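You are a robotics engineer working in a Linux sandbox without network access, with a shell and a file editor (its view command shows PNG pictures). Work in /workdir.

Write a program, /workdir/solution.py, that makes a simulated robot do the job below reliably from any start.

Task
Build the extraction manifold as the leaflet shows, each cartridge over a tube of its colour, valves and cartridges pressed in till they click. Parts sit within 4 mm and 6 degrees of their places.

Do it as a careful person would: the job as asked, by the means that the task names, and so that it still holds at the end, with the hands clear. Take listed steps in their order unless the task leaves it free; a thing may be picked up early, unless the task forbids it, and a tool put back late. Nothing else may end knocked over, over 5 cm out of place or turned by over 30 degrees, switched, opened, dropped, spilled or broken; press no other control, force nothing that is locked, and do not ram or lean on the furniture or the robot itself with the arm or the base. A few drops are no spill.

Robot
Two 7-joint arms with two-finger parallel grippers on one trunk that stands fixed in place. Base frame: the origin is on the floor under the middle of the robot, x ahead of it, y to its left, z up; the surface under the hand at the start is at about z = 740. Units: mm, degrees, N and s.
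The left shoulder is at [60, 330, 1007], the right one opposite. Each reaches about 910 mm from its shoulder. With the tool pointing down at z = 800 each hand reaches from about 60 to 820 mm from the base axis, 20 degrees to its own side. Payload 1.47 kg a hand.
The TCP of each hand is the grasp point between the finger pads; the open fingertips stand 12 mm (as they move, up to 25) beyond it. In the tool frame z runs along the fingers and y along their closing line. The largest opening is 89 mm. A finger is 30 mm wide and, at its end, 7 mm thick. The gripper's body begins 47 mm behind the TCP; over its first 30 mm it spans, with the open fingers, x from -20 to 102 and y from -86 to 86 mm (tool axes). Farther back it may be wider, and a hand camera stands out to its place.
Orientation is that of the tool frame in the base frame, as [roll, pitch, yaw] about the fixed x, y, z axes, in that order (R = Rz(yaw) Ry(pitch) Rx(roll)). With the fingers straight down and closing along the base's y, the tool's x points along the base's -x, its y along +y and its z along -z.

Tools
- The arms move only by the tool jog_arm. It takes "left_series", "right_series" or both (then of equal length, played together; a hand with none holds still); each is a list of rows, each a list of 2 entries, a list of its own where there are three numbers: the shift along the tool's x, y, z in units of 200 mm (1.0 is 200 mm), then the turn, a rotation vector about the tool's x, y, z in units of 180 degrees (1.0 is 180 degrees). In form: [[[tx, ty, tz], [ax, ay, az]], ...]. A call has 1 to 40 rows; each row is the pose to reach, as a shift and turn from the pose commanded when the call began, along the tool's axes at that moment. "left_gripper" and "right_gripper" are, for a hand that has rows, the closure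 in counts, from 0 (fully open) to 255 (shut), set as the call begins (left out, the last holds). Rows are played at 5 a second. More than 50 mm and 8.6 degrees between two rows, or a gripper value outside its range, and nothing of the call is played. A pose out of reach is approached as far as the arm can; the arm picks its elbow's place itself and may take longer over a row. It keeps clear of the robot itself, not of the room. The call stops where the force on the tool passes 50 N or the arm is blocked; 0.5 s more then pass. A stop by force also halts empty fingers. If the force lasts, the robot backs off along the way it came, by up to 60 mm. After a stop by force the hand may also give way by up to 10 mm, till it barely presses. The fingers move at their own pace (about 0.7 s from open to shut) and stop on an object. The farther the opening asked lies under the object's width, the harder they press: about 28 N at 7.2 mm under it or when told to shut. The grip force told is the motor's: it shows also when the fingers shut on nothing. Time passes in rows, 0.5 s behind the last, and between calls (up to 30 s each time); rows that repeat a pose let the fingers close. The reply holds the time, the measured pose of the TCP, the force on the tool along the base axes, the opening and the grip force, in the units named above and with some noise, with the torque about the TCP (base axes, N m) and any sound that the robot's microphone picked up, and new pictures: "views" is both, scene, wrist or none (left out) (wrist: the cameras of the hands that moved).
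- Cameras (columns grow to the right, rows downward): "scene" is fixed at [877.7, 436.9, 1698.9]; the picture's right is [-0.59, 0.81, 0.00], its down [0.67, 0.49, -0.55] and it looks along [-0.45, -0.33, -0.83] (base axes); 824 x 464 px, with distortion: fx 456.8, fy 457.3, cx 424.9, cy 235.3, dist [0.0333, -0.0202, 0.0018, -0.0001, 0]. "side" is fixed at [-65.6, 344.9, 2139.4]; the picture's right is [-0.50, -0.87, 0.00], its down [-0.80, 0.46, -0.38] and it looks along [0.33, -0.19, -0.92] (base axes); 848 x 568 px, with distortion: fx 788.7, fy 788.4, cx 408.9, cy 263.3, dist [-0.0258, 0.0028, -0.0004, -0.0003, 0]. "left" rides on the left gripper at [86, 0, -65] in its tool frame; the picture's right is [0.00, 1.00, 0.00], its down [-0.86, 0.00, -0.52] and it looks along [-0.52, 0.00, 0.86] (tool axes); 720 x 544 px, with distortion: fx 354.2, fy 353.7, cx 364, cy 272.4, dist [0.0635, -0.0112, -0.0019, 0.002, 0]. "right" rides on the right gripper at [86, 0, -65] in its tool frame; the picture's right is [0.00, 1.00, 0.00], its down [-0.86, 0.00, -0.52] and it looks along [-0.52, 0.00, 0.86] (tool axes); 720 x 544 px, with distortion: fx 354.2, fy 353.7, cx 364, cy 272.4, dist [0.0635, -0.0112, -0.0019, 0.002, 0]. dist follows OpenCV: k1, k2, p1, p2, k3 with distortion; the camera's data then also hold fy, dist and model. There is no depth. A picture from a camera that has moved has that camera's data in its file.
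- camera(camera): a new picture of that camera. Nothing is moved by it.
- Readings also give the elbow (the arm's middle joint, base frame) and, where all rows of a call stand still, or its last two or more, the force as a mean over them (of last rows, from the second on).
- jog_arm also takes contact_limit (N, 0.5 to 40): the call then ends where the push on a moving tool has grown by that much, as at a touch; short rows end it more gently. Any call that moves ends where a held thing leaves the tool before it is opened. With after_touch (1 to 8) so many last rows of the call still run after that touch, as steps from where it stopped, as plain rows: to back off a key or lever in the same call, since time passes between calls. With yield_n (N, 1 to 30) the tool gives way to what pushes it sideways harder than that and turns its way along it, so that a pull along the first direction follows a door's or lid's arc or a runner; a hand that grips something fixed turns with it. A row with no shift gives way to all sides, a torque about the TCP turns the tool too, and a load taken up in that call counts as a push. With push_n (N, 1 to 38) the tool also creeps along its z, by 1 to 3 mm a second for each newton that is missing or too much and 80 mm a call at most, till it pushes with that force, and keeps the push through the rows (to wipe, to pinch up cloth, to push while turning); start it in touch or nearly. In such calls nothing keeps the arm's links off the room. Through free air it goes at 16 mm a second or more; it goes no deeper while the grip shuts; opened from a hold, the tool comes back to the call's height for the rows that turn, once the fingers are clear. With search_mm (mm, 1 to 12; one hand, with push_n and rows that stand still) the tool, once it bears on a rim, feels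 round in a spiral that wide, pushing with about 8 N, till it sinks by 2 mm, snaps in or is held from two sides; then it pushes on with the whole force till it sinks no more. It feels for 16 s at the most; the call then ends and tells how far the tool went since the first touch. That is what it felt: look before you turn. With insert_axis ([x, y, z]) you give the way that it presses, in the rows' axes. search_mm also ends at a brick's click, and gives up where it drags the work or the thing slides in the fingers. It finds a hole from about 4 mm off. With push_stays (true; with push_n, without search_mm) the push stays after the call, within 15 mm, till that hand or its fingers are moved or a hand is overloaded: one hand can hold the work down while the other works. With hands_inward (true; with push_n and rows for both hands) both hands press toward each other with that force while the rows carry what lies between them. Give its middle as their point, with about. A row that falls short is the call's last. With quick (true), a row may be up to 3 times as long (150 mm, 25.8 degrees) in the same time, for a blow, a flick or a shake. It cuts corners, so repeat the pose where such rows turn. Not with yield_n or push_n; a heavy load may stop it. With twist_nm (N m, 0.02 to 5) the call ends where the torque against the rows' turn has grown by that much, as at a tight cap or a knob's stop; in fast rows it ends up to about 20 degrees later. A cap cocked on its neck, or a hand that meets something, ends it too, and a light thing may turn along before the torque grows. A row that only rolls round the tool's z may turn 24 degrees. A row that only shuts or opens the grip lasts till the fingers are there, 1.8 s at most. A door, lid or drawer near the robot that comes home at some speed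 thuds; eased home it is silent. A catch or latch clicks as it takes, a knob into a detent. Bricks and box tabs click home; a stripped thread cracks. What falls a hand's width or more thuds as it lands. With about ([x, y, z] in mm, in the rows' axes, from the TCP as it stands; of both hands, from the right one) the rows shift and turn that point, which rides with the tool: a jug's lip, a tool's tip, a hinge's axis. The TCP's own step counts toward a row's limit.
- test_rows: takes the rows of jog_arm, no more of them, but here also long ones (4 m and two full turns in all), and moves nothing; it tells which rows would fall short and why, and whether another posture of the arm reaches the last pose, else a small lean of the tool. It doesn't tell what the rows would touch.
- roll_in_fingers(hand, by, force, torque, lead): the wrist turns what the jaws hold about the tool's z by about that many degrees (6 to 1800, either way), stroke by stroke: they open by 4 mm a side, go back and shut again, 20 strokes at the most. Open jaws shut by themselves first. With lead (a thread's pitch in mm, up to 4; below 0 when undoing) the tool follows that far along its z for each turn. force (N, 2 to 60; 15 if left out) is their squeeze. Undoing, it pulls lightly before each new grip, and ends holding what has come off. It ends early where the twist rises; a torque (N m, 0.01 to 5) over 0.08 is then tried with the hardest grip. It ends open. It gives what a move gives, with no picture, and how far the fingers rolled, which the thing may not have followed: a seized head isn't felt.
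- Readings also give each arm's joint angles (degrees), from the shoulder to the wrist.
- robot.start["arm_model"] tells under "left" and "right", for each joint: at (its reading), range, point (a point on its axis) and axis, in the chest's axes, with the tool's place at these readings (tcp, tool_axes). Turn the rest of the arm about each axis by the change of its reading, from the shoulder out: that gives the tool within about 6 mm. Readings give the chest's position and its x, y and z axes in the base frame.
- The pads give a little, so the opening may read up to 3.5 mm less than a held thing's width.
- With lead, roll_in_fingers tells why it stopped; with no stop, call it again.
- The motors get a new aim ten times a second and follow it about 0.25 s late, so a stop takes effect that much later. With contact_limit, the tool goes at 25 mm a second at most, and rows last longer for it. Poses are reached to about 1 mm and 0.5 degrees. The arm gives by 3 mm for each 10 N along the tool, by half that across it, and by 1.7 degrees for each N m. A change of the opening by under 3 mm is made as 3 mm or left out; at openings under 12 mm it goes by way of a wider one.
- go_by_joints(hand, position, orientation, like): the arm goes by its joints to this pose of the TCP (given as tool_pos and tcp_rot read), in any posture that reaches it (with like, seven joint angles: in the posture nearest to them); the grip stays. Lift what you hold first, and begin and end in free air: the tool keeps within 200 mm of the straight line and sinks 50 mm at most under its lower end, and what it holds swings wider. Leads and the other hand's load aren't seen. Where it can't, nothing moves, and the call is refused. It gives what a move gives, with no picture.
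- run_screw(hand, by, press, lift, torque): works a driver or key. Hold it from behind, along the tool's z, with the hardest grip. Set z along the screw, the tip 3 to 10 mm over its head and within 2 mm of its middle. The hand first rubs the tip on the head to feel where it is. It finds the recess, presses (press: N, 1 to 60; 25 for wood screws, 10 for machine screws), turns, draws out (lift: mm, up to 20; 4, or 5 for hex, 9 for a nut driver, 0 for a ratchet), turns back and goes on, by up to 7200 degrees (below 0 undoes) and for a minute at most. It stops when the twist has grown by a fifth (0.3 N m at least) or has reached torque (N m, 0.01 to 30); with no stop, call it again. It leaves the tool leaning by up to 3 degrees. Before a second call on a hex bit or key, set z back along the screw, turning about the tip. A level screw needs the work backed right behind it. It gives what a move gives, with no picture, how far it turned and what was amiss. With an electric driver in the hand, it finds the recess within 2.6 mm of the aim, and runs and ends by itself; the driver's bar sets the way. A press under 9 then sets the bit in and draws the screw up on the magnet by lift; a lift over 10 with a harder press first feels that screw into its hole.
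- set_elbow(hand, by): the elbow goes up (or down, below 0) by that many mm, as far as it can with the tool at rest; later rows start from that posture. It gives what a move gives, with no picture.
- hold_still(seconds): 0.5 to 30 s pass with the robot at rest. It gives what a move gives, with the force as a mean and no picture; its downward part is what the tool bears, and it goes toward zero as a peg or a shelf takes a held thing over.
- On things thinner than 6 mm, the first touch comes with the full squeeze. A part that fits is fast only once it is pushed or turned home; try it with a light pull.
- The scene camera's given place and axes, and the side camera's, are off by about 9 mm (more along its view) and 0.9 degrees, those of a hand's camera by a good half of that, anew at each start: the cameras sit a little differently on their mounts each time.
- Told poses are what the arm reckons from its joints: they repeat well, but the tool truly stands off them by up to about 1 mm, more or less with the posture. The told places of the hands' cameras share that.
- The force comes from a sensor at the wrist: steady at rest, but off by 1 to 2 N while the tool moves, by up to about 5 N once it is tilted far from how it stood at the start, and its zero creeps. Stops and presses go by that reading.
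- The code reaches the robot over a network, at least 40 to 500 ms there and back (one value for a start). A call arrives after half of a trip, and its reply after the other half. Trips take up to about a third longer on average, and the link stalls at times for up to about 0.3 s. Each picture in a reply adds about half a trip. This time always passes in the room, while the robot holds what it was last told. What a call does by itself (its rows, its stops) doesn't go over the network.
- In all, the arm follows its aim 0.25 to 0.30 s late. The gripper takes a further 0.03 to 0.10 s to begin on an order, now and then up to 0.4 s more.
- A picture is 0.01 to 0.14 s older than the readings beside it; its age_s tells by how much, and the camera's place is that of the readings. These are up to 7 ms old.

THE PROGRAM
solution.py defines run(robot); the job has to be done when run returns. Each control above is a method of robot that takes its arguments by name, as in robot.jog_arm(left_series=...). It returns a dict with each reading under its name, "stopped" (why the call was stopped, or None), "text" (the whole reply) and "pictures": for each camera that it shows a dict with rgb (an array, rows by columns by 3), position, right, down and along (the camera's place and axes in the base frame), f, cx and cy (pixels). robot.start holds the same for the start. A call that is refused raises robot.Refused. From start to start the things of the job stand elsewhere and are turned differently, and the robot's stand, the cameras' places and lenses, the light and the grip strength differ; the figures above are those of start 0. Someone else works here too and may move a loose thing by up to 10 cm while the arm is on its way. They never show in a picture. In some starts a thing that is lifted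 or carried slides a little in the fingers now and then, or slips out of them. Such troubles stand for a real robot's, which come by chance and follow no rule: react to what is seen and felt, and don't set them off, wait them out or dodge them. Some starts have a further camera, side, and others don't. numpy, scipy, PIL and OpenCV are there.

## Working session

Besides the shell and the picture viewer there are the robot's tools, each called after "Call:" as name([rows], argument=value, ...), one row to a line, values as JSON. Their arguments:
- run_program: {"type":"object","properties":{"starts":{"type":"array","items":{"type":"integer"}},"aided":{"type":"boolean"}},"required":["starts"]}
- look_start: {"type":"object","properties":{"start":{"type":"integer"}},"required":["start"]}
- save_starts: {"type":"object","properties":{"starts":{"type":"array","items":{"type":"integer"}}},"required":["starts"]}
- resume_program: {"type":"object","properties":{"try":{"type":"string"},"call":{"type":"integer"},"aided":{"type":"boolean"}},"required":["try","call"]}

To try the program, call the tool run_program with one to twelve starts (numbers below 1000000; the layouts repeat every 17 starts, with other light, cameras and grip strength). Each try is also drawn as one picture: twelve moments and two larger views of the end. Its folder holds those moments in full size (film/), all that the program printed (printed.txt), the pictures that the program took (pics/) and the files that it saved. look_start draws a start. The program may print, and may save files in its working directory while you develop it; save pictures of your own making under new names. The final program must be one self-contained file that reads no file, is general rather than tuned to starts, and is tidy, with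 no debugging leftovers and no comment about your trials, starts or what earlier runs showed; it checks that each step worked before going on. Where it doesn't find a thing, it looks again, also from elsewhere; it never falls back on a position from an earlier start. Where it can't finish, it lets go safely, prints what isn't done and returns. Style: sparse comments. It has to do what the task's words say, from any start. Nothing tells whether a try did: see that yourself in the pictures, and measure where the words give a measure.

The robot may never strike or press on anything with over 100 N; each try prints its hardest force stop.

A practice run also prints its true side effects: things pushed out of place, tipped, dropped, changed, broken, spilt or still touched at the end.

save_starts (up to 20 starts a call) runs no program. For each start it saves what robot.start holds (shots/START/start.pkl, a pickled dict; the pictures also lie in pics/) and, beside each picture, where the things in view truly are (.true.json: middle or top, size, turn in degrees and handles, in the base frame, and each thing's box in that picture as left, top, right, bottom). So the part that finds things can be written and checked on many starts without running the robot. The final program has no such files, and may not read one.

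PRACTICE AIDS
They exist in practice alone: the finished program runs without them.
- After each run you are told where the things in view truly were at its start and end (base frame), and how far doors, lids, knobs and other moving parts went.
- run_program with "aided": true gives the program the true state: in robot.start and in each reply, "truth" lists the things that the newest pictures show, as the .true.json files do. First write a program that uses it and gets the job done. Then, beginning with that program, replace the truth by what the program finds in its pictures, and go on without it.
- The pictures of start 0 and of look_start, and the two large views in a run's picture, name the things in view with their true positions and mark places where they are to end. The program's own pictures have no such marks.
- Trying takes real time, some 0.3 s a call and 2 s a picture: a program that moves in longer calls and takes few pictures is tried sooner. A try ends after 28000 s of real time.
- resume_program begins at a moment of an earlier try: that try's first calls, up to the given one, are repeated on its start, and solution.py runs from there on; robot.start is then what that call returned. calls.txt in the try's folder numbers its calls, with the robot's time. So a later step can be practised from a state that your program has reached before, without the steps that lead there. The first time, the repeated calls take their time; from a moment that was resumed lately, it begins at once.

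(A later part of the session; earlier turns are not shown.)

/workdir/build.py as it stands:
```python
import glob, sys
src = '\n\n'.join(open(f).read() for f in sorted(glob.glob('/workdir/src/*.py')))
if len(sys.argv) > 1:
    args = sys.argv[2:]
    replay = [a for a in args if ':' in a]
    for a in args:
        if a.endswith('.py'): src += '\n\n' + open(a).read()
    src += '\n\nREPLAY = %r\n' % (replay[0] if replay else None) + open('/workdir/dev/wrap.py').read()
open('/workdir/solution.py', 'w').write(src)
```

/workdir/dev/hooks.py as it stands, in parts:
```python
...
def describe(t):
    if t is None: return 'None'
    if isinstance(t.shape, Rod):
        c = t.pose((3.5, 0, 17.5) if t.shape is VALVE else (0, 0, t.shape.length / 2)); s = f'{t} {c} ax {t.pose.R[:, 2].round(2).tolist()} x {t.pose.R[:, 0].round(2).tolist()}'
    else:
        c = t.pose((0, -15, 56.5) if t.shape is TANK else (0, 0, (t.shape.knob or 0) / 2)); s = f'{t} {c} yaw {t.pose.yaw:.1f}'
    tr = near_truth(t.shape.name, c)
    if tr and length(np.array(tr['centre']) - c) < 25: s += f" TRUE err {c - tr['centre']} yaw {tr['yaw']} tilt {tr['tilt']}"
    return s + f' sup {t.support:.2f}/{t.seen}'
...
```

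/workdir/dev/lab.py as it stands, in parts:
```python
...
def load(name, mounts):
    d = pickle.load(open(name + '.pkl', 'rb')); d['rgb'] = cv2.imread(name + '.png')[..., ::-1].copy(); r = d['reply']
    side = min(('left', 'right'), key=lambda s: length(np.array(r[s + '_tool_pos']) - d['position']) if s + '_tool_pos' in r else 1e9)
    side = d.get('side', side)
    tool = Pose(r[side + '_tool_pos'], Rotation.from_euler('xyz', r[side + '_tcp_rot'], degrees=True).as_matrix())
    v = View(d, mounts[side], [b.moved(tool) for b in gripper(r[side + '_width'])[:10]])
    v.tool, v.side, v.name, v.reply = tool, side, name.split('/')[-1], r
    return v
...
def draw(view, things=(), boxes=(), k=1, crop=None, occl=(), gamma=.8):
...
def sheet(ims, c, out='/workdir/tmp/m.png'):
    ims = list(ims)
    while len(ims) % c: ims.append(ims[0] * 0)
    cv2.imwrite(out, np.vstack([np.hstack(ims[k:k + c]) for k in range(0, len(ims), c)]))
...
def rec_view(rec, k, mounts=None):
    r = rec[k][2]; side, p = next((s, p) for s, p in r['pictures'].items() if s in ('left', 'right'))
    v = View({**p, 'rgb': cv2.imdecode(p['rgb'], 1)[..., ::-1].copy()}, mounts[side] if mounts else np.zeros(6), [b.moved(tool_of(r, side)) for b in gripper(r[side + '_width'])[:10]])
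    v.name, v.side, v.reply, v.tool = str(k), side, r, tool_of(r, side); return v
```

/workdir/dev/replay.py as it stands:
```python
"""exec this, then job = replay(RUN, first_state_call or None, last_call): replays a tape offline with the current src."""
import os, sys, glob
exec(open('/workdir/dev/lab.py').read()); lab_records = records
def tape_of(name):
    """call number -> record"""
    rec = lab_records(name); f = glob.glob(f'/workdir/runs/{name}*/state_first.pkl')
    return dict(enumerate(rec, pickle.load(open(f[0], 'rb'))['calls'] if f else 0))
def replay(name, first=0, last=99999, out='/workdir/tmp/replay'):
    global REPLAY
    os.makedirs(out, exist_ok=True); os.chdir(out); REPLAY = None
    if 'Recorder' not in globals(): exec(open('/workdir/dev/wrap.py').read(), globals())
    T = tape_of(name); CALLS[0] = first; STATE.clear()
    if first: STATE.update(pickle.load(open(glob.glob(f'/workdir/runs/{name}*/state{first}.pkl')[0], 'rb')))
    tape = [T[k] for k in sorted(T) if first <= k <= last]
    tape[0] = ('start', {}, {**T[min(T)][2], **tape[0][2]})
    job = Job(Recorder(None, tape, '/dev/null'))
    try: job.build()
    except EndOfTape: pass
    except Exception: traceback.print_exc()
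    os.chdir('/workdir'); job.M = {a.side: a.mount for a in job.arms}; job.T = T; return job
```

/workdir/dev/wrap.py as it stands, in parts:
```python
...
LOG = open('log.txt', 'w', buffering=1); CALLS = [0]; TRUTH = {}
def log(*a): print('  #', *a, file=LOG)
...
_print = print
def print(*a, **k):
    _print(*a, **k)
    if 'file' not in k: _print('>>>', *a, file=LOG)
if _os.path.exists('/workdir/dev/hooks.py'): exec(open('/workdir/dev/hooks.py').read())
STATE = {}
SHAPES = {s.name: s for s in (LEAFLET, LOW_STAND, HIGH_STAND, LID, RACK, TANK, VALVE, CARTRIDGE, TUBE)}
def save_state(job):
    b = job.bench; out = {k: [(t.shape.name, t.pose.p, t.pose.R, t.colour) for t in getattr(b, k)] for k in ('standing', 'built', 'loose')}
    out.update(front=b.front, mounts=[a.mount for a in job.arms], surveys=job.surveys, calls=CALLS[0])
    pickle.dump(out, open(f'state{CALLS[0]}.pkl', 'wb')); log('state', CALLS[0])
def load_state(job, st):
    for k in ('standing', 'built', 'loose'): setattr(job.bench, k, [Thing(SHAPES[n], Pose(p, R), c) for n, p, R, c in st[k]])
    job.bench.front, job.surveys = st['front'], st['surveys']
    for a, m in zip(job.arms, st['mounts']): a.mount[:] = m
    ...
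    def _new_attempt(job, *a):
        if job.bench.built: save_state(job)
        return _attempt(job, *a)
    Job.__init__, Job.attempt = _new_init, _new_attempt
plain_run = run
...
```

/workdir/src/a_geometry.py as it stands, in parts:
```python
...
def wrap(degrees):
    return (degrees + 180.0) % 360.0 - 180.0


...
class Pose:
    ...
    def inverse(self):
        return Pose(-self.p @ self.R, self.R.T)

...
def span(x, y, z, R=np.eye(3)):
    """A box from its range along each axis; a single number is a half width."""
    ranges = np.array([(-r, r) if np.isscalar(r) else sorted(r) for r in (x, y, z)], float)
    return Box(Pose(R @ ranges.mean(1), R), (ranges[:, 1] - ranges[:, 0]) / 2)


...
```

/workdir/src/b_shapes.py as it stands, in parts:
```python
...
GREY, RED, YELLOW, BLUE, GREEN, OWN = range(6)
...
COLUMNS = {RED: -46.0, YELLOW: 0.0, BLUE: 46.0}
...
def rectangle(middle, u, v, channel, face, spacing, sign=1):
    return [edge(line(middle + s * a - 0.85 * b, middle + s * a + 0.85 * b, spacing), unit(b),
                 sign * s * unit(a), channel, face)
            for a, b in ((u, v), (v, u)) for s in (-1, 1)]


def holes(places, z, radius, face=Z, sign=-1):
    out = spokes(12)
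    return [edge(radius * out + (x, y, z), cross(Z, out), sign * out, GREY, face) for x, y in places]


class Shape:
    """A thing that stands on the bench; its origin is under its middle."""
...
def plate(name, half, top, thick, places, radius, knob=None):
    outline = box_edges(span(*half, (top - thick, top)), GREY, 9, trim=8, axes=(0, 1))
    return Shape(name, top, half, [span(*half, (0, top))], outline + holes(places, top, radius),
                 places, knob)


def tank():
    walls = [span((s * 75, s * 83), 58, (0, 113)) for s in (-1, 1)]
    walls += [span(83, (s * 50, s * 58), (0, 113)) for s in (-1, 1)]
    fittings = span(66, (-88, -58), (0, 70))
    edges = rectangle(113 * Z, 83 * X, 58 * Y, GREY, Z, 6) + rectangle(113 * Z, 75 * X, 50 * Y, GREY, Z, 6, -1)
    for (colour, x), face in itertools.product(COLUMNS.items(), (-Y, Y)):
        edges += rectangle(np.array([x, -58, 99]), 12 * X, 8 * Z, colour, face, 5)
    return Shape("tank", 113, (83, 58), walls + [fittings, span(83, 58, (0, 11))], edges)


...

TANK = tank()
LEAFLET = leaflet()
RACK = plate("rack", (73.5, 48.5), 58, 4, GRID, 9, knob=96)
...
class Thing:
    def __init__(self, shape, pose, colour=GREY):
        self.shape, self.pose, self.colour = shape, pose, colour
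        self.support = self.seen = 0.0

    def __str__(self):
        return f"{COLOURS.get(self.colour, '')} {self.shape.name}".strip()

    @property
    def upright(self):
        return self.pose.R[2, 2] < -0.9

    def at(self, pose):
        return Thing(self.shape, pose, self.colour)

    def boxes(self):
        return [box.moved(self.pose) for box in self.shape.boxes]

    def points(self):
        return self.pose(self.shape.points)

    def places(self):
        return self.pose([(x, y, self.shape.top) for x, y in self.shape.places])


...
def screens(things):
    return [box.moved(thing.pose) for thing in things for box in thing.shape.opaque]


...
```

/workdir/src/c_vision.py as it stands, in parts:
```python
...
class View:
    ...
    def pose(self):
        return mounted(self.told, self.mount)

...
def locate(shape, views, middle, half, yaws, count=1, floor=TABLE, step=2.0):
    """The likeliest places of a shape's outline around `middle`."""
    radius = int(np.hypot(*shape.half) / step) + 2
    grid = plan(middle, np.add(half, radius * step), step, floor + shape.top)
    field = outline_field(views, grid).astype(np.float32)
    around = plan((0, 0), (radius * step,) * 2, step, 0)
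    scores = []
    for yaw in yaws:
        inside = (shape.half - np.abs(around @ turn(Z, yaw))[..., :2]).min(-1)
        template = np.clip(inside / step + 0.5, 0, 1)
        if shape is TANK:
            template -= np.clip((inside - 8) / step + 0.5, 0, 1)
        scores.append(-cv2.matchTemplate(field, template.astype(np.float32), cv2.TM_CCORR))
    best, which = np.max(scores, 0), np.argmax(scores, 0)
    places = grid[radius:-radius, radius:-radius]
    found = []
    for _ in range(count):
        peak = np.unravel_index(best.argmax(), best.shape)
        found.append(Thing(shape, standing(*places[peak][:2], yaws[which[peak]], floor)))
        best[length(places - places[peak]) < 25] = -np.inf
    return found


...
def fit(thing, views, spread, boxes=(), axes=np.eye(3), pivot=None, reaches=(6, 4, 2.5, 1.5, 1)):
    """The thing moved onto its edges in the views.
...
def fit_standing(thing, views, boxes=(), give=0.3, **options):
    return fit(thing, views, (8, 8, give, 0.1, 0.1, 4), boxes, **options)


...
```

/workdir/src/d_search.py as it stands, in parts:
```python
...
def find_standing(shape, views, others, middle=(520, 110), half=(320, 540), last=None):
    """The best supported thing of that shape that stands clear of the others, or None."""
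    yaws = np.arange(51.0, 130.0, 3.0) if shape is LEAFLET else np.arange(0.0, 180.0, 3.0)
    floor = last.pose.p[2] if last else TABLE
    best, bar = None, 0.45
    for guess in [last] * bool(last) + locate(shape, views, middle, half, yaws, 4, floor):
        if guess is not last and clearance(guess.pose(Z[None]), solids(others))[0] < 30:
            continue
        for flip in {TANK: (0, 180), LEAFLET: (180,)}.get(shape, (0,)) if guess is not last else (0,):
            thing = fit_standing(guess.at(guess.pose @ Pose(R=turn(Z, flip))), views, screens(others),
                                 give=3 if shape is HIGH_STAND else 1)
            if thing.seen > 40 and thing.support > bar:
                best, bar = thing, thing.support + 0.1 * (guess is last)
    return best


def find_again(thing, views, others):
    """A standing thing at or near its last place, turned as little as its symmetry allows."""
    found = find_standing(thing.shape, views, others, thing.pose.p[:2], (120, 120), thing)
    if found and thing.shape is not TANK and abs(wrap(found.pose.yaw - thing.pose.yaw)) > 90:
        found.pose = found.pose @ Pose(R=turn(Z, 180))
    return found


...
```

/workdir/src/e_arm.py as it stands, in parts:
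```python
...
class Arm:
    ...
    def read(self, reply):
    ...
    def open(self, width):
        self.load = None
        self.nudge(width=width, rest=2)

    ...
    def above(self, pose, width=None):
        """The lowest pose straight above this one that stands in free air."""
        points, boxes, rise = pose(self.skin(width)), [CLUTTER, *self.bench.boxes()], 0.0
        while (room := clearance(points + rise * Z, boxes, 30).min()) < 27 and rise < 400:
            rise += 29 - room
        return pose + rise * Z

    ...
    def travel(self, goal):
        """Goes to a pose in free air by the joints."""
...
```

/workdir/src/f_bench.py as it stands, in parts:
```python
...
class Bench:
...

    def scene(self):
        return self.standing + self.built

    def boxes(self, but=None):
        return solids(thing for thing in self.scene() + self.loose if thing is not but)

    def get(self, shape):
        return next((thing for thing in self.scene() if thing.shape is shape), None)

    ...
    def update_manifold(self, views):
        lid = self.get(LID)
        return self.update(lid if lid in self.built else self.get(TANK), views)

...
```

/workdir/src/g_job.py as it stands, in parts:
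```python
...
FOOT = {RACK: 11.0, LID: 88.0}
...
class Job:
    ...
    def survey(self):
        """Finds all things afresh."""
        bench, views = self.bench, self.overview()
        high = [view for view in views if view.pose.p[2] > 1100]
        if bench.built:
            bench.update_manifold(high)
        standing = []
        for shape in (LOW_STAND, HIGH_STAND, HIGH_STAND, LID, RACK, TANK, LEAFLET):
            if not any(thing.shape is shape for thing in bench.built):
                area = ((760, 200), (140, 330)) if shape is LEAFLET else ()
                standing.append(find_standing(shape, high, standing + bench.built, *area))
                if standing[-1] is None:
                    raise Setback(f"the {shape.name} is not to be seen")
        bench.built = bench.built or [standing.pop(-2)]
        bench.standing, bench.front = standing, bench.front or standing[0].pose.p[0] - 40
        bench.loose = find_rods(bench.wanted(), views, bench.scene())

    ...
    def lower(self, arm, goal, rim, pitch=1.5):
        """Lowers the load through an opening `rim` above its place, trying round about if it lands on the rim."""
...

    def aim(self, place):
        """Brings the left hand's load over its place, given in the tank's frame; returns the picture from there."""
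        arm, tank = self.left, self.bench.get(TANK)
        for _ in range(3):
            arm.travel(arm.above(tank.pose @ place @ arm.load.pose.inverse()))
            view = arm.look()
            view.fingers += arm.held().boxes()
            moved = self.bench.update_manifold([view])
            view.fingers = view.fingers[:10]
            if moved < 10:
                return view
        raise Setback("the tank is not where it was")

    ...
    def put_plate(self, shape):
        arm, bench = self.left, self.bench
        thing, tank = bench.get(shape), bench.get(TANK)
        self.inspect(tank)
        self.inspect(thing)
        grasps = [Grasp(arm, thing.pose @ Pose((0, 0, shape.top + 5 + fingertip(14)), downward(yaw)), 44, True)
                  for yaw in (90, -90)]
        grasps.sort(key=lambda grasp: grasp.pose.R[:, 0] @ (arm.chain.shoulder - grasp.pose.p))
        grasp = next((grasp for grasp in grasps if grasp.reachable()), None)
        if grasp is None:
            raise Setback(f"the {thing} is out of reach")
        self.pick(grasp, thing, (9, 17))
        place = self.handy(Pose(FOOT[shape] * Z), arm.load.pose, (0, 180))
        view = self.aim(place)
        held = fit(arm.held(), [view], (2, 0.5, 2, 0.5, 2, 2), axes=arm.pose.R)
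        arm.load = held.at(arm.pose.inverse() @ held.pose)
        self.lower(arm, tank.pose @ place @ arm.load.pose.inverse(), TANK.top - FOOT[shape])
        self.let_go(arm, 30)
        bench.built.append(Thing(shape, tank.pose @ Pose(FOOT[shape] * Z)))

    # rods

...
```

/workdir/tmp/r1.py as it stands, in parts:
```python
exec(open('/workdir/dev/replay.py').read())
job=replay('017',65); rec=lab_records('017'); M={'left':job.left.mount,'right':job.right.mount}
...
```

View /workdir/tmp/m.png

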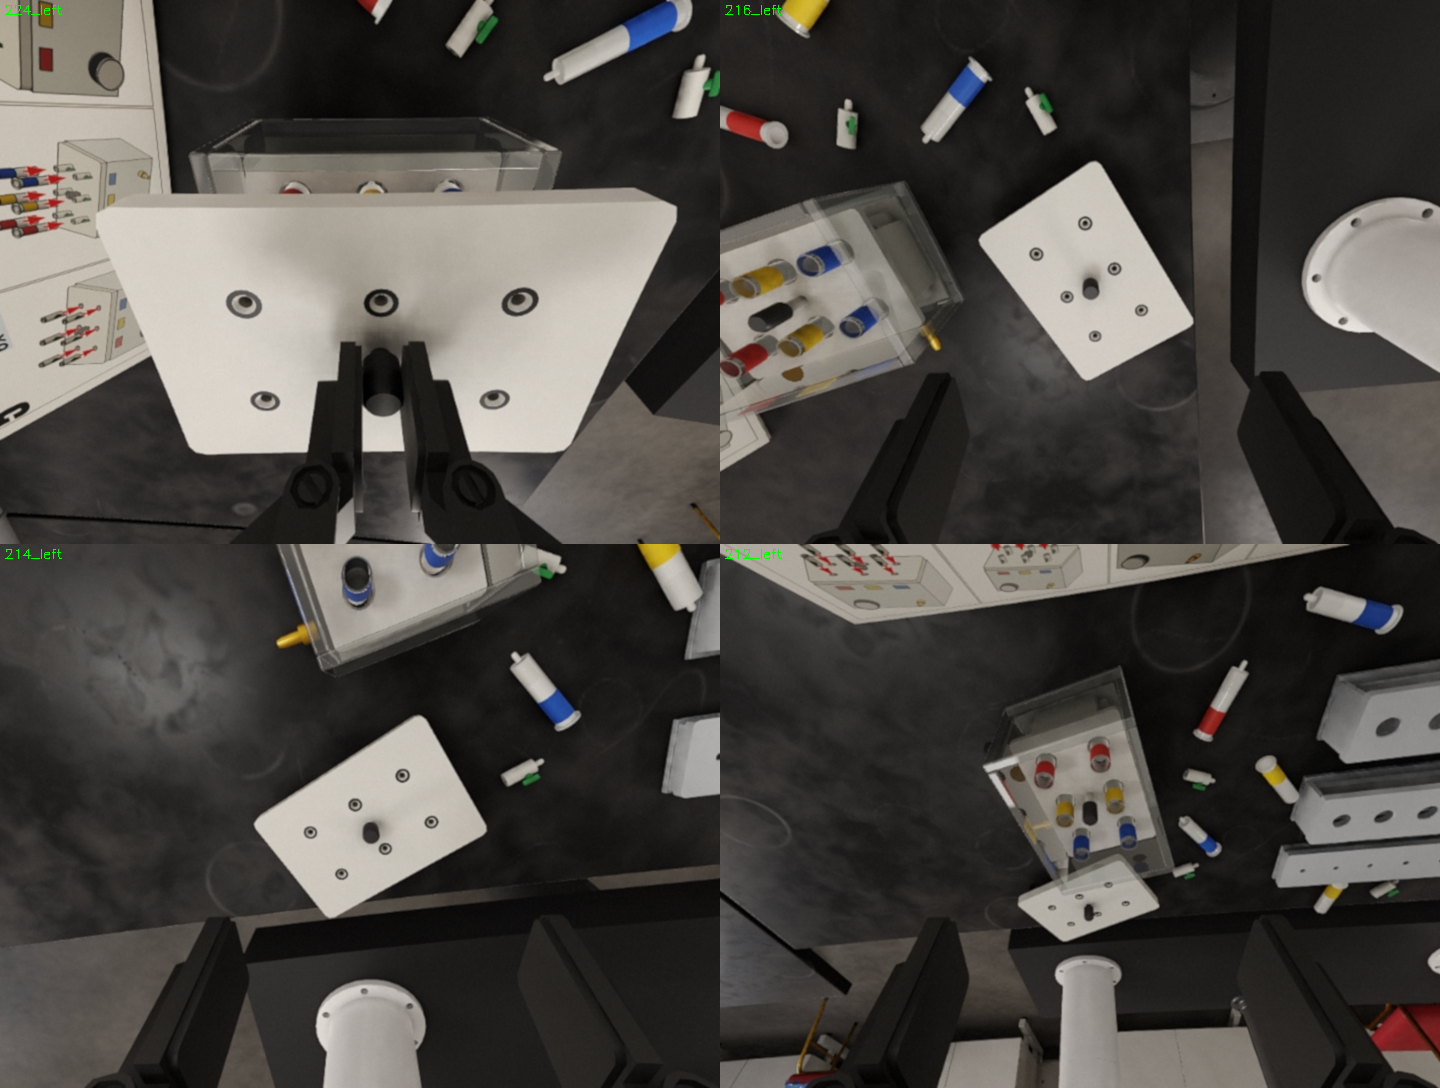

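```bash
cd /workdir; python3 - <<'E'
p='src/g_job.py'; s=open(p).read()
s=s.replace('''    def aim(self, place):
        """Brings the left hand's load over its place, given in the tank's frame; returns the picture from there."""''','''    def aim(self, place, offset=0 * Z):
        """Looks at the manifold from over the load's place, given in the tank's frame; returns the picture."""''')
s=s.replace("arm.travel(arm.above(tank.pose @ place @ arm.load.pose.inverse()))\n","arm.travel(arm.above(tank.pose @ place @ arm.load.pose.inverse()) @ Pose(offset))\n")
s=s.replace('''        view = self.aim(place)
        held = fit(''','''        view = self.aim(place, (-70, 0, -110))
        held = fit(''')
s=s.replace('''        self.lower(arm, tank.pose @ place @ arm.load.pose.inverse(), TANK.top - FOOT[shape])
''','''        goal = tank.pose @ place @ arm.load.pose.inverse()
        arm.travel(arm.above(goal))
        self.lower(arm, goal, TANK.top - FOOT[shape])
''')
open(p,'w').write(s)
E
python3 build.py dev 020_start0::171; cat runs/020_start0/calls.txt | sed -n '168,174p' | cut -c1-150
```

```text
168 424.2 s jog_arm
169 428.4 s jog_arm
170 430.0 s jog_arm
171 431.4 s jog_arm
172 433.8 s go_by_joints
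173 436.2 s jog_arm
174 438.9 s go_by_joints
```

Call:
resume_program(try="020_start0", call=171, aided=true)

```text
start 0: the program ran to its end; ended at 468 s after 15 calls; force stops 0; side effects: vac lid is still touched; picture: runs/021_start0/film.png
truly, at the start (base frame, mm): manifold tank middle [531.0, 285.0, 796.0], turned -168.0 degrees; collection rack middle [472.0, 479.0, 788.0], turned -167.0 degrees; manifold lid middle [319.0, 297.0, 770.0], turned 115.0 degrees; red collection tube middle [555.0, -110.0, 787.0], turned 90.0 degrees; yellow collection tube middle [555.0, 10.0, 787.0], turned 90.0 degrees; blue collection tube middle [555.0, -190.0, 787.0], turned 90.0 degrees; red collection tube middle [555.0, -30.0, 787.0], turned 90.0 degrees; yellow collection tube middle [555.0, -150.0, 787.0], turned 90.0 degrees; blue collection tube middle [555.0, -70.0, 787.0], turned 90.0 degrees; slip valve middle [502.0, -168.0, 748.0], turned -95.0 degrees; slip valve middle [340.0, 156.0, 748.0], turned 22.0 degrees; slip valve middle [389.0, -88.0, 748.0], turned 0.0 degrees; slip valve middle [266.0, -121.0, 748.0], turned 54.0 degrees; slip valve middle [492.0, 150.0, 748.0], turned -24.0 degrees; slip valve middle [438.0, -270.0, 748.0], turned -109.0 degrees; red sorbent cartridge middle [581.0, 137.0, 749.0], turned -25.0 degrees
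truly, at the end (base frame, mm): manifold tank middle [531.0, 285.0, 796.0], turned -168.0 degrees; collection rack middle [533.0, 270.0, 799.0], turned 12.0 degrees; manifold lid middle [519.0, 337.0, 1022.0], turned 11.0 degrees; red collection tube middle [574.0, 304.0, 797.0], turned 54.0 degrees; yellow collection tube middle [538.0, 247.0, 797.0], turned 45.0 degrees; blue collection tube middle [484.0, 285.0, 797.0], turned 77.0 degrees; red collection tube middle [583.0, 256.0, 797.0], turned 49.0 degrees; yellow collection tube middle [529.0, 294.0, 797.0], turned 56.0 degrees; blue collection tube middle [494.0, 238.0, 797.0], turned 52.0 degrees; slip valve middle [502.0, -168.0, 748.0], turned -95.0 degrees; slip valve middle [340.0, 156.0, 748.0], turned 22.0 degrees; slip valve middle [389.0, -88.0, 748.0], turned 0.0 degrees; slip valve middle [266.0, -121.0, 748.0], turned 54.0 degrees; slip valve middle [492.0, 150.0, 748.0], turned -24.0 degrees; slip valve middle [438.0, -270.0, 748.0], turned -109.0 degrees; red sorbent cartridge middle [581.0, 137.0, 749.0], turned -25.0 degrees
Setback with the lid: the tank is not to be seen
~~~~~~~~^^^^^^^^^^^
  File "solution.py", line 1534, in _new_attempt
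    return _attempt(job, *a)
  File "solution.py", line 1442, in attempt
    self.recover()
    ~~~~~~~~~~~~^^
  File "solution.py", line 1434, in recover
    raise RuntimeError("recover with load")
RuntimeError: recover with load

calls 186 real 32 cpu 2
```

```bash
cd /workdir; cat > tmp/a.py <<'E'
exec(open('/workdir/dev/replay.py').read())
job=replay('021',171,186)
v=rec_view(job.T,186,job.M); tank=job.bench.get(TANK)
occ=job.left.held().boxes()
v.fingers+=occ
f=fit_standing(tank,[v],give=1); print(f.support,f.seen,f.pose.p-tank.pose.p)
sheet([draw(v,[f],occ,k=2)],1)
E
python3 tmp/a.py
```

```text
Setback with the lid: the tank is not to be seen
0.43380239420428973 81 [-0.4  2.2 -0.1]Traceback (most recent call last):
  File "<string>", line 17, in replay
  File "/workdir/src/g_job.py", line 353, in build
    if not self.attempt(*steps[0]):
           ~~~~~~~~~~~~^^^^^^^^^^^
  File "<string>", line 70, in _new_attempt
  File "/workdir/src/g_job.py", line 342, in attempt
    self.recover()
    ~~~~~~~~~~~~^^
  File "/workdir/src/g_job.py", line 334, in recover
    raise RuntimeError("recover with load")
RuntimeError: recover with load
```

View /workdir/tmp/m.png

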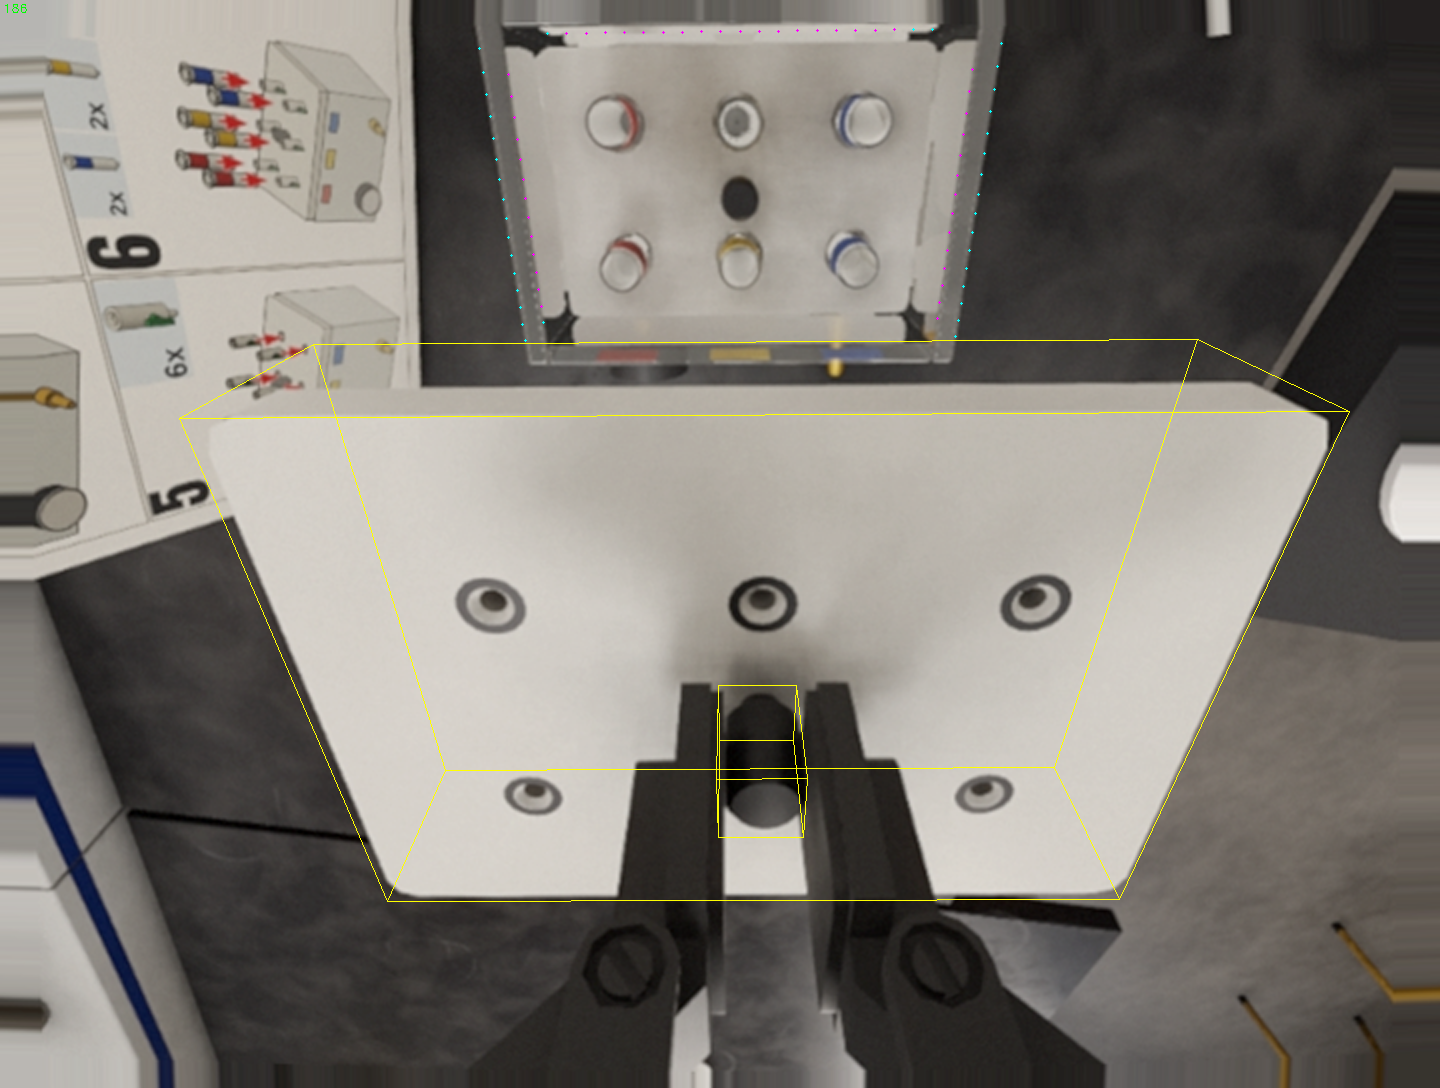

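```bash
cd /workdir; python3 - <<'E'
p='src/b_shapes.py'; s=open(p).read()
s=s.replace('''def tank():
''','''def tank(empty):
''')
s=s.replace('''    edges = rectangle(113 * Z, 83 * X, 58 * Y, GREY, Z, 6) + rectangle(113 * Z, 75 * X, 50 * Y, GREY, Z, 6, -1)
    for (colour, x), face in itertools.product(COLUMNS.items(), (-Y, Y)):
''','''    edges = rectangle(113 * Z, 83 * X, 58 * Y, GREY, Z, 6) + rectangle(113 * Z, 75 * X, 50 * Y, GREY, Z, 6, -1) * empty
    for (colour, x), face in itertools.product(COLUMNS.items(), (-Y, Y)):
''')
s=s.replace("TANK = tank()\n","TANK, FILLED_TANK = TANKS = tank(empty=True), tank(empty=False)\n")
s=s.replace('''    return Shape(name, top, half, [span(*half, (0, top))], outline + holes(places, top, radius),
                 places, knob)''','''    return Shape(name, top, half, [span(*half, (0, top))], outline + holes(places, top, radius),
                 places, knob, [span(*half, (top - thick, top))] if knob else None)''')
open(p,'w').write(s)
p='src/c_vision.py'; s=open(p).read()
s=s.replace("if shape is TANK:","if shape in TANKS:")
open(p,'w').write(s)
p='src/d_search.py'; s=open(p).read()
s=s.replace("for flip in {TANK: (0, 180), LEAFLET: (180,)}.get(shape, (0,)) if guess is not last else (0,):",
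"for flip in {\"tank\": (0, 180), \"leaflet\": (180,)}.get(shape.name, (0,)) if guess is not last else (0,):")
s=s.replace("thing.shape is not TANK and","thing.shape not in TANKS and")
open(p,'w').write(s)
p='src/f_bench.py'; s=open(p).read()
s=s.replace("else self.get(TANK), views)","else self.tank, views)")
s=s.replace('''    def scene(self):''','''    @property
    def tank(self):
        return self.built[0]

    def scene(self):''')
open(p,'w').write(s)
p='src/g_job.py'; s=open(p).read()
s=s.replace("bench.get(TANK)","bench.tank")
s=s.replace("view.fingers += arm.held().boxes()","view.fingers += screens([arm.held()])")
s=s.replace("(-70, 0, -110)","(-60, 0, -135)")
s=s.replace("        bench.built.append(Thing(shape, tank.pose @ Pose(FOOT[shape] * Z)))\n","        bench.built.append(Thing(shape, tank.pose @ Pose(FOOT[shape] * Z)))\n        tank.shape = FILLED_TANK\n")
open(p,'w').write(s)
p='dev/wrap.py'; s=open(p).read()
s=s.replace("    job.bench.front, job.surveys =","    if len(job.bench.built) > 1: job.bench.built[0].shape = FILLED_TANK\n    job.bench.front, job.surveys =")
open(p,'w').write(s)
p='dev/hooks.py'; s=open(p).read()
s=s.replace("t.shape is TANK","t.shape in TANKS")
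open(p,'w').write(s)
E
cat > tmp/a.py <<'E'
exec(open('/workdir/dev/replay.py').read())
job=replay('021',171,172); M=job.M
tank=job.bench.tank
def test(vs,name):
    out=name
    for sh in TANKS:
        f=fit_standing(Thing(sh,tank.pose),vs,give=1); out+=f' | {f.pose((0,-15,56.5)).round(1)} {f.pose.yaw:.1f} {f.support:.2f}/{f.seen}'
    print(out)
T=tape_of('021')
test([rec_view(T,173,M),rec_view(T,175,M)],'insp'); test([rec_view(T,173,M)],'173');test([rec_view(T,175,M)],'175')
T=tape_of('019')
import re
for l in open('/workdir/runs/019_start0/log.txt'):
    if 'aim>look' in l:
        k=int(l.split()[0]); test([rec_view(T,k,M)],str(k))
test([rec_view(T,k,M) for k in (170,172,174,176,179,181,183,185)],'survey')
E
python3 tmp/a.py
```

```text
insp | [530.7 284.4 796.8] -168.4 0.50/342 | [530.8 284.4 796.9] -168.4 0.80/202
173 | [530.7 284.5 797.1] -168.4 0.53/150 | [530.7 284.5 797.1] -168.4 0.99/80
175 | [530.9 284.3 796.9] -168.4 0.49/192 | [531.  284.3 797.1] -168.3 0.68/122
60 | [530.5 284.8 797. ] -168.4 0.22/192 | [530.4 284.9 796.9] -168.3 0.23/122
75 | [530.1 284.8 796.9] -168.4 0.60/183 | [530.  284.8 796.7] -168.4 0.67/115
90 | [530.3 285.1 796.5] -168.4 0.61/192 | [530.3 285.1 796.5] -168.4 0.75/122
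105 | [530.6 284.7 797.2] -168.4 0.61/180 | [530.5 284.8 796.9] -168.4 0.76/114
120 | [530.5 284.5 797.4] -168.4 0.62/192 | [530.4 284.7 796.8] -168.3 0.79/122
135 | [530.3 284.6 797.3] -168.3 0.68/185 | [530.3 284.7 797. ] -168.3 0.80/116
survey | [530.6 284.6 796.6] -168.4 0.63/775 | [530.6 284.6 796.6] -168.3 0.83/470
```

```bash
cd /workdir; python3 build.py dev 020_start0::171
```

```text
(no output)
```

Call:
resume_program(try="020_start0", call=171, aided=true)

```text
start 0: the program ran to its end; ended at 775 s after 119 calls; force stops 0; side effects: none; picture: runs/022_start0/film.png
truly, at the start (base frame, mm): manifold tank middle [531.0, 285.0, 796.0], turned -168.0 degrees; collection rack middle [472.0, 479.0, 788.0], turned -167.0 degrees; manifold lid middle [319.0, 297.0, 770.0], turned 115.0 degrees; red collection tube middle [555.0, -110.0, 787.0], turned 90.0 degrees; yellow collection tube middle [555.0, 10.0, 787.0], turned 90.0 degrees; blue collection tube middle [555.0, -190.0, 787.0], turned 90.0 degrees; red collection tube middle [555.0, -30.0, 787.0], turned 90.0 degrees; yellow collection tube middle [555.0, -150.0, 787.0], turned 90.0 degrees; blue collection tube middle [555.0, -70.0, 787.0], turned 90.0 degrees; slip valve middle [502.0, -168.0, 748.0], turned -95.0 degrees; slip valve middle [340.0, 156.0, 748.0], turned 22.0 degrees; slip valve middle [389.0, -88.0, 748.0], turned 0.0 degrees; slip valve middle [266.0, -121.0, 748.0], turned 54.0 degrees; slip valve middle [492.0, 150.0, 748.0], turned -24.0 degrees; slip valve middle [438.0, -270.0, 748.0], turned -109.0 degrees; red sorbent cartridge middle [581.0, 137.0, 749.0], turned -25.0 degrees
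truly, at the end (base frame, mm): manifold tank middle [531.0, 285.0, 796.0], turned -168.0 degrees; collection rack middle [533.0, 270.0, 799.0], turned 12.0 degrees; manifold lid middle [534.0, 271.0, 858.0], turned 12.0 degrees; slip valve middle [502.0, -168.0, 748.0], turned -95.0 degrees; slip valve middle [340.0, 156.0, 748.0], turned 22.0 degrees; slip valve middle [389.0, -88.0, 748.0], turned 0.0 degrees; slip valve middle [266.0, -121.0, 748.0], turned 54.0 degrees; slip valve middle [492.0, 150.0, 748.0], turned -24.0 degrees; slip valve middle [438.0, -270.0, 748.0], turned -109.0 degrees; red sorbent cartridge middle [581.0, 137.0, 749.0], turned -25.0 degrees; yellow sorbent cartridge middle [256.0, -48.0, 749.0], turned 175.0 degrees; blue sorbent cartridge middle [643.0, 50.0, 749.0], turned 68.0 degrees; red sorbent cartridge middle [760.0, -122.0, 749.0], turned 98.0 degrees; yellow sorbent cartridge middle [476.0, 63.0, 749.0], turned -144.0 degrees; blue sorbent cartridge middle [409.0, 147.0, 749.0], turned 37.0 degrees
Setback with the valve: the tank is not to be seen
Setback with the valve: the tank is not to be seen
Setback with the valve: the tank is not to be seen
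Setback with the valve: the tank is not to be seen
Setback with the valve: the tank is not to be seen
Not done: valve, valve, valve, valve, valve, valve, red cartridge, red cartridge, yellow cartridge, yellow cartridge, blue cartridge, blue cartridge
calls 290 real 308 cpu 48
```

```bash
cd /workdir; cut -c1-230 runs/022_start0/log.txt | sed -n '17,45p'; ls runs/022_start0/film
```

```text
185 build>put_plate>aim>travel l [ 522.5  329.5 1086.9] F [ 0.3 -0.2 -1.9] w 14.0  
186 build>put_plate>aim>look l [ 522.4  329.4 1087. ] F [ 0.3 -0.1 -2. ] w 14.0 PIC 
  # find_again tank [530.6 285.1 797. ] yaw -168.3 TRUE err [-0.4  0.1  1. ] yaw -168.0 tilt 0 sup 0.99/80 moved [-0.1  0.5 -0.1]
187 build>put_plate>travel l [534.3 270.2 952.7] F [ 0.2  0.2 -2. ] w 14.0  
188 build>put_plate>lower>jog l [534.8 270.4 928.3] F [ 0.4 -0.5 -1.7] w 14.0  
189 put_plate>lower>feel>jog l [534.5 271.  898.1] F [ 0.3 -0.2 -1.6] w 14.0  touch
190 build>put_plate>let_go>open l [534.6 271.  898.2] F [ 0.2 -0.7  0.4] w 44.5  
191 put_plate>let_go>rise>jog l [534.2 271.1 906.8] F [0.4 0.1 0.3] w 44.5  
  # put_plate ====================lid [533.6 270.3 857.9] yaw -168.3 TRUE err [-0.4 -0.7 -0.1] yaw 12.0 tilt 0 sup 0.00/0.0
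  # state 191
192 overview>travel>rise>jog l [534.  271.1 935.8] F [0.1 0.1 0.2] w 44.5  
193 build>survey>overview>travel l [ 397.9  464.8 1079. ] F [ 0.5 -0.6  0.6] w 44.5  
194 build>survey>overview>look l [ 398.   464.8 1078.9] F [ 0.6 -0.5  0.7] w 88.8 PIC 
195 build>survey>overview>travel l [ 398.   165.2 1078.3] F [ 0.5 -0.5  0.6] w 88.8  
196 build>survey>overview>look l [ 398.1  165.4 1078.4] F [ 0.6 -0.7  0.6] w 88.8 PIC 
197 build>survey>overview>travel l [ 586.3  165.  1058.9] F [-0.2  0.2 -2.1] w 88.8  
198 build>survey>overview>look l [ 586.1  164.8 1059.2] F [-0.2  0.3 -2.1] w 88.8 PIC 
199 build>survey>overview>travel l [ 586.4  465.3 1059.1] F [-0.5  0.5 -1.5] w 88.8  
200 build>survey>overview>look l [ 586.5  465.3 1059.1] F [-0.4  0.5 -1.6] w 88.8 PIC 
201 survey>overview>park>travel l [ 330.1  540.1 1090.2] F [0.7 0.1 0.1] w 88.8  
202 build>survey>overview>travel r [ 397.8 -284.3 1078.7] F [-0.1  0.2  0. ] w 24.8  
203 build>survey>overview>look r [ 397.8 -284.6 1078.7] F [-0.2  0.1  0.3] w 88.4 PIC 
204 build>survey>overview>travel r [ 427.9   -6.2 1078.5] F [0.  0.3 0.3] w 88.4  
205 build>survey>overview>look r [ 427.6   -5.3 1078.5] F [-0.2  0.2  0.1] w 88.4 PIC 
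206 build>survey>overview>travel r [ 586.4   -5.4 1059.5] F [-0.2  0.4 -0.1] w 88.4  
207 build>survey>overview>look r [ 586.3   -5.3 1059.4] F [-0.3  0.3 -0.2] w 88.4 PIC 
208 build>survey>overview>travel r [ 586.5 -284.5 1059. ] F [-0.3  0.4 -0.1] w 88.4  
209 build>survey>overview>look r [ 586.  -285.1 1059.1] F [-0.3  0.5  0. ] w 88.4 PIC 
  # find_again lid [534.6 270.6 857.9] yaw -168.3 TRUE err [ 0.6 -0.4 -0.1] yaw 12.0 tilt 0 sup 0.88/570 moved [ 1.   0.3 -0. ]
00_430s.png
01_454s.png
02_482s.png
03_509s.png
04_539s.png
05_568s.png
06_598s.png
07_631s.png
08_668s.png
09_707s.png
10_744s.png
11_775s.png
```

View /workdir/runs/022_start0/film.png

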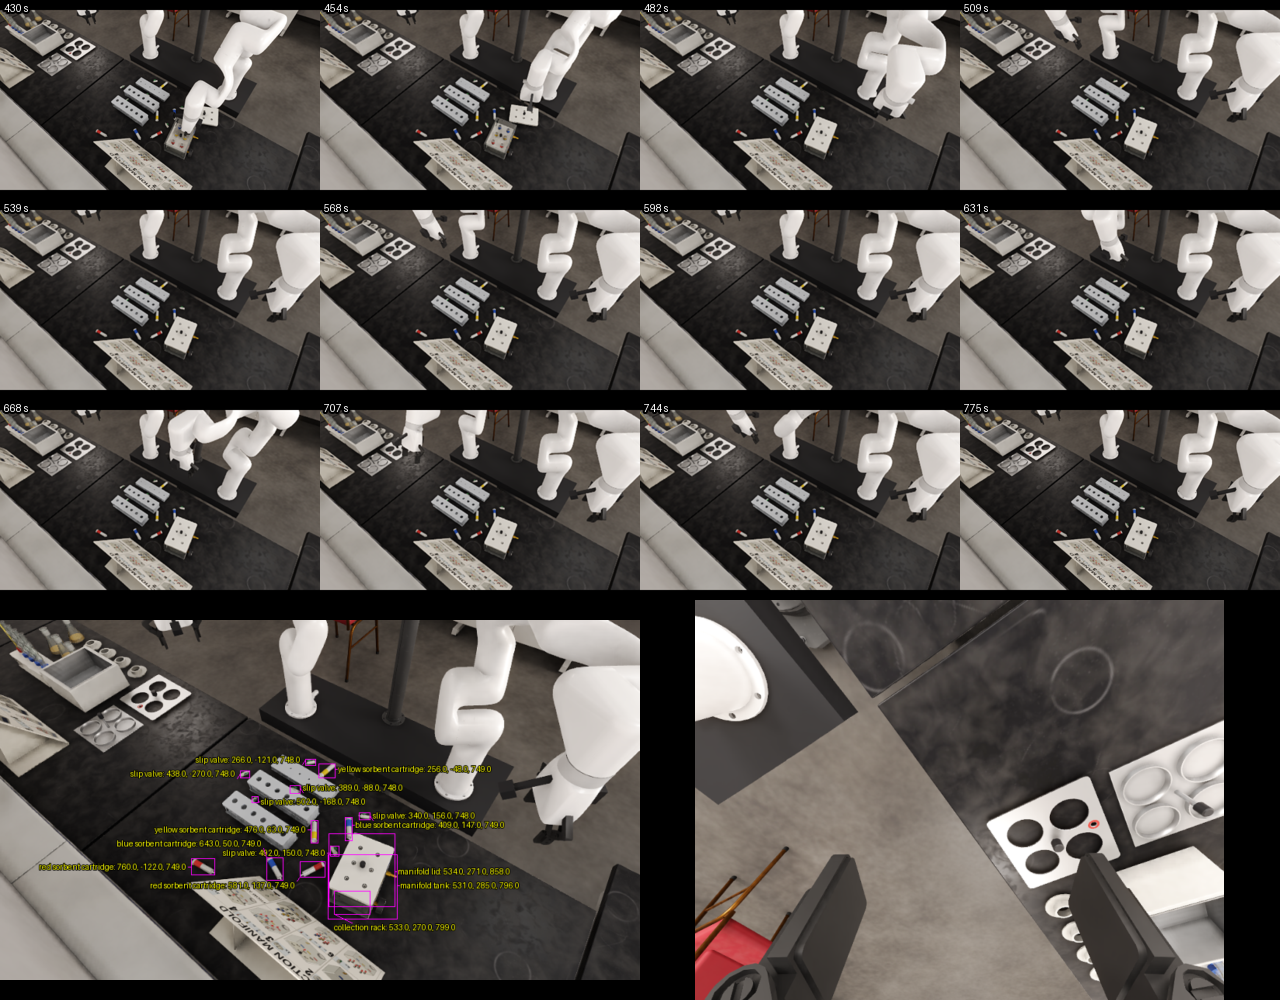

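```bash
cd /workdir; python3 - <<'E'
p='src/g_job.py'; s=open(p).read()
s=s.replace("if not any(thing.shape is shape for thing in bench.built):","if not any(thing.shape.name == shape.name for thing in bench.built):")
open(p,'w').write(s)
p='dev/wrap.py'; s=open(p).read()
s=s.replace("""    if 'file' not in k: _print('>>>', *a, file=LOG)""","""    if 'file' not in k:
        _print('>>>', *a, file=LOG); SETBACKS[0] += 1
        if SETBACKS[0] >= OPT.get('stop', 99): raise RuntimeError('dev stop')
SETBACKS = [0]""")
s=s.replace("""        if job.bench.built: save_state(job)
""","""        if job.bench.built: save_state(job)
        if len(job.bench.built) - 1 >= OPT.get('upto', 99): raise RuntimeError('dev upto')
""")
s="OPT = globals().get('OPT', {})\n"+s
open(p,'w').write(s)
p='build.py'; s=open(p).read()
s=s.replace("    src += '\\n\\nREPLAY","    src += '\\n\\nOPT = %r\\n' % {a.split('=')[0]: int(a.split('=')[1]) for a in args if '=' in a}\n    src += '\\n\\nREPLAY")
open(p,'w').write(s)
E
python3 build.py dev 022_start0::191 stop=1 upto=11
```

```text
(no output)
```

Call:
resume_program(try="022_start0", call=191, aided=true)

```text
start 0: the program ran to its end; ended at 820 s after 161 calls; force stops 0; side effects: none; picture: runs/023_start0/film.png
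truly, at the start (base frame, mm): manifold tank middle [531.0, 285.0, 796.0], turned -168.0 degrees; collection rack middle [472.0, 479.0, 788.0], turned -167.0 degrees; manifold lid middle [319.0, 297.0, 770.0], turned 115.0 degrees; red collection tube middle [555.0, -110.0, 787.0], turned 90.0 degrees; yellow collection tube middle [555.0, 10.0, 787.0], turned 90.0 degrees; blue collection tube middle [555.0, -190.0, 787.0], turned 90.0 degrees; red collection tube middle [555.0, -30.0, 787.0], turned 90.0 degrees; yellow collection tube middle [555.0, -150.0, 787.0], turned 90.0 degrees; blue collection tube middle [555.0, -70.0, 787.0], turned 90.0 degrees; slip valve middle [502.0, -168.0, 748.0], turned -95.0 degrees; slip valve middle [340.0, 156.0, 748.0], turned 22.0 degrees; slip valve middle [389.0, -88.0, 748.0], turned 0.0 degrees; slip valve middle [266.0, -121.0, 748.0], turned 54.0 degrees; slip valve middle [492.0, 150.0, 748.0], turned -24.0 degrees; slip valve middle [438.0, -270.0, 748.0], turned -109.0 degrees; red sorbent cartridge middle [581.0, 137.0, 749.0], turned -25.0 degrees
truly, at the end (base frame, mm): manifold tank middle [531.0, 285.0, 796.0], turned -168.0 degrees; collection rack middle [534.0, 270.0, 799.0], turned 12.0 degrees; manifold lid middle [534.0, 271.0, 858.0], turned 12.0 degrees; slip valve middle [502.0, -168.0, 748.0], turned -95.0 degrees; slip valve middle [493.0, 242.0, 875.0], turned -168.0 degrees; slip valve middle [389.0, -88.0, 748.0], turned 0.0 degrees; slip valve middle [266.0, -121.0, 748.0], turned 54.0 degrees; slip valve middle [539.0, 251.0, 876.0], turned -172.0 degrees; slip valve middle [584.0, 260.0, 875.0], turned -178.0 degrees; red sorbent cartridge middle [581.0, 137.0, 749.0], turned -25.0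 degrees; yellow sorbent cartridge middle [256.0, -48.0, 749.0], turned 175.0 degrees; blue sorbent cartridge middle [643.0, 50.0, 749.0], turned 68.0 degrees; red sorbent cartridge middle [760.0, -122.0, 749.0], turned 98.0 degrees; yellow sorbent cartridge middle [476.0, 63.0, 749.0], turned -144.0 degrees; blue sorbent cartridge middle [409.0, 147.0, 749.0], turned 37.0 degrees; leaflet middle [781.0, 236.0, 873.0], turned -90.0 degrees
ttempt(*steps[0]):
           ~~~~~~~~~~~~^^^^^^^^^^^
  File "solution.py", line 1547, in _new_attempt
    if len(job.bench.built) - 1 >= OPT.get('upto', 99): raise RuntimeError('dev upto')
                                                        ^^^^^^^^^^^^^^^^^^^^^^^^^^^^^^
RuntimeError: dev upto

calls 352 real 425 cpu 29
```

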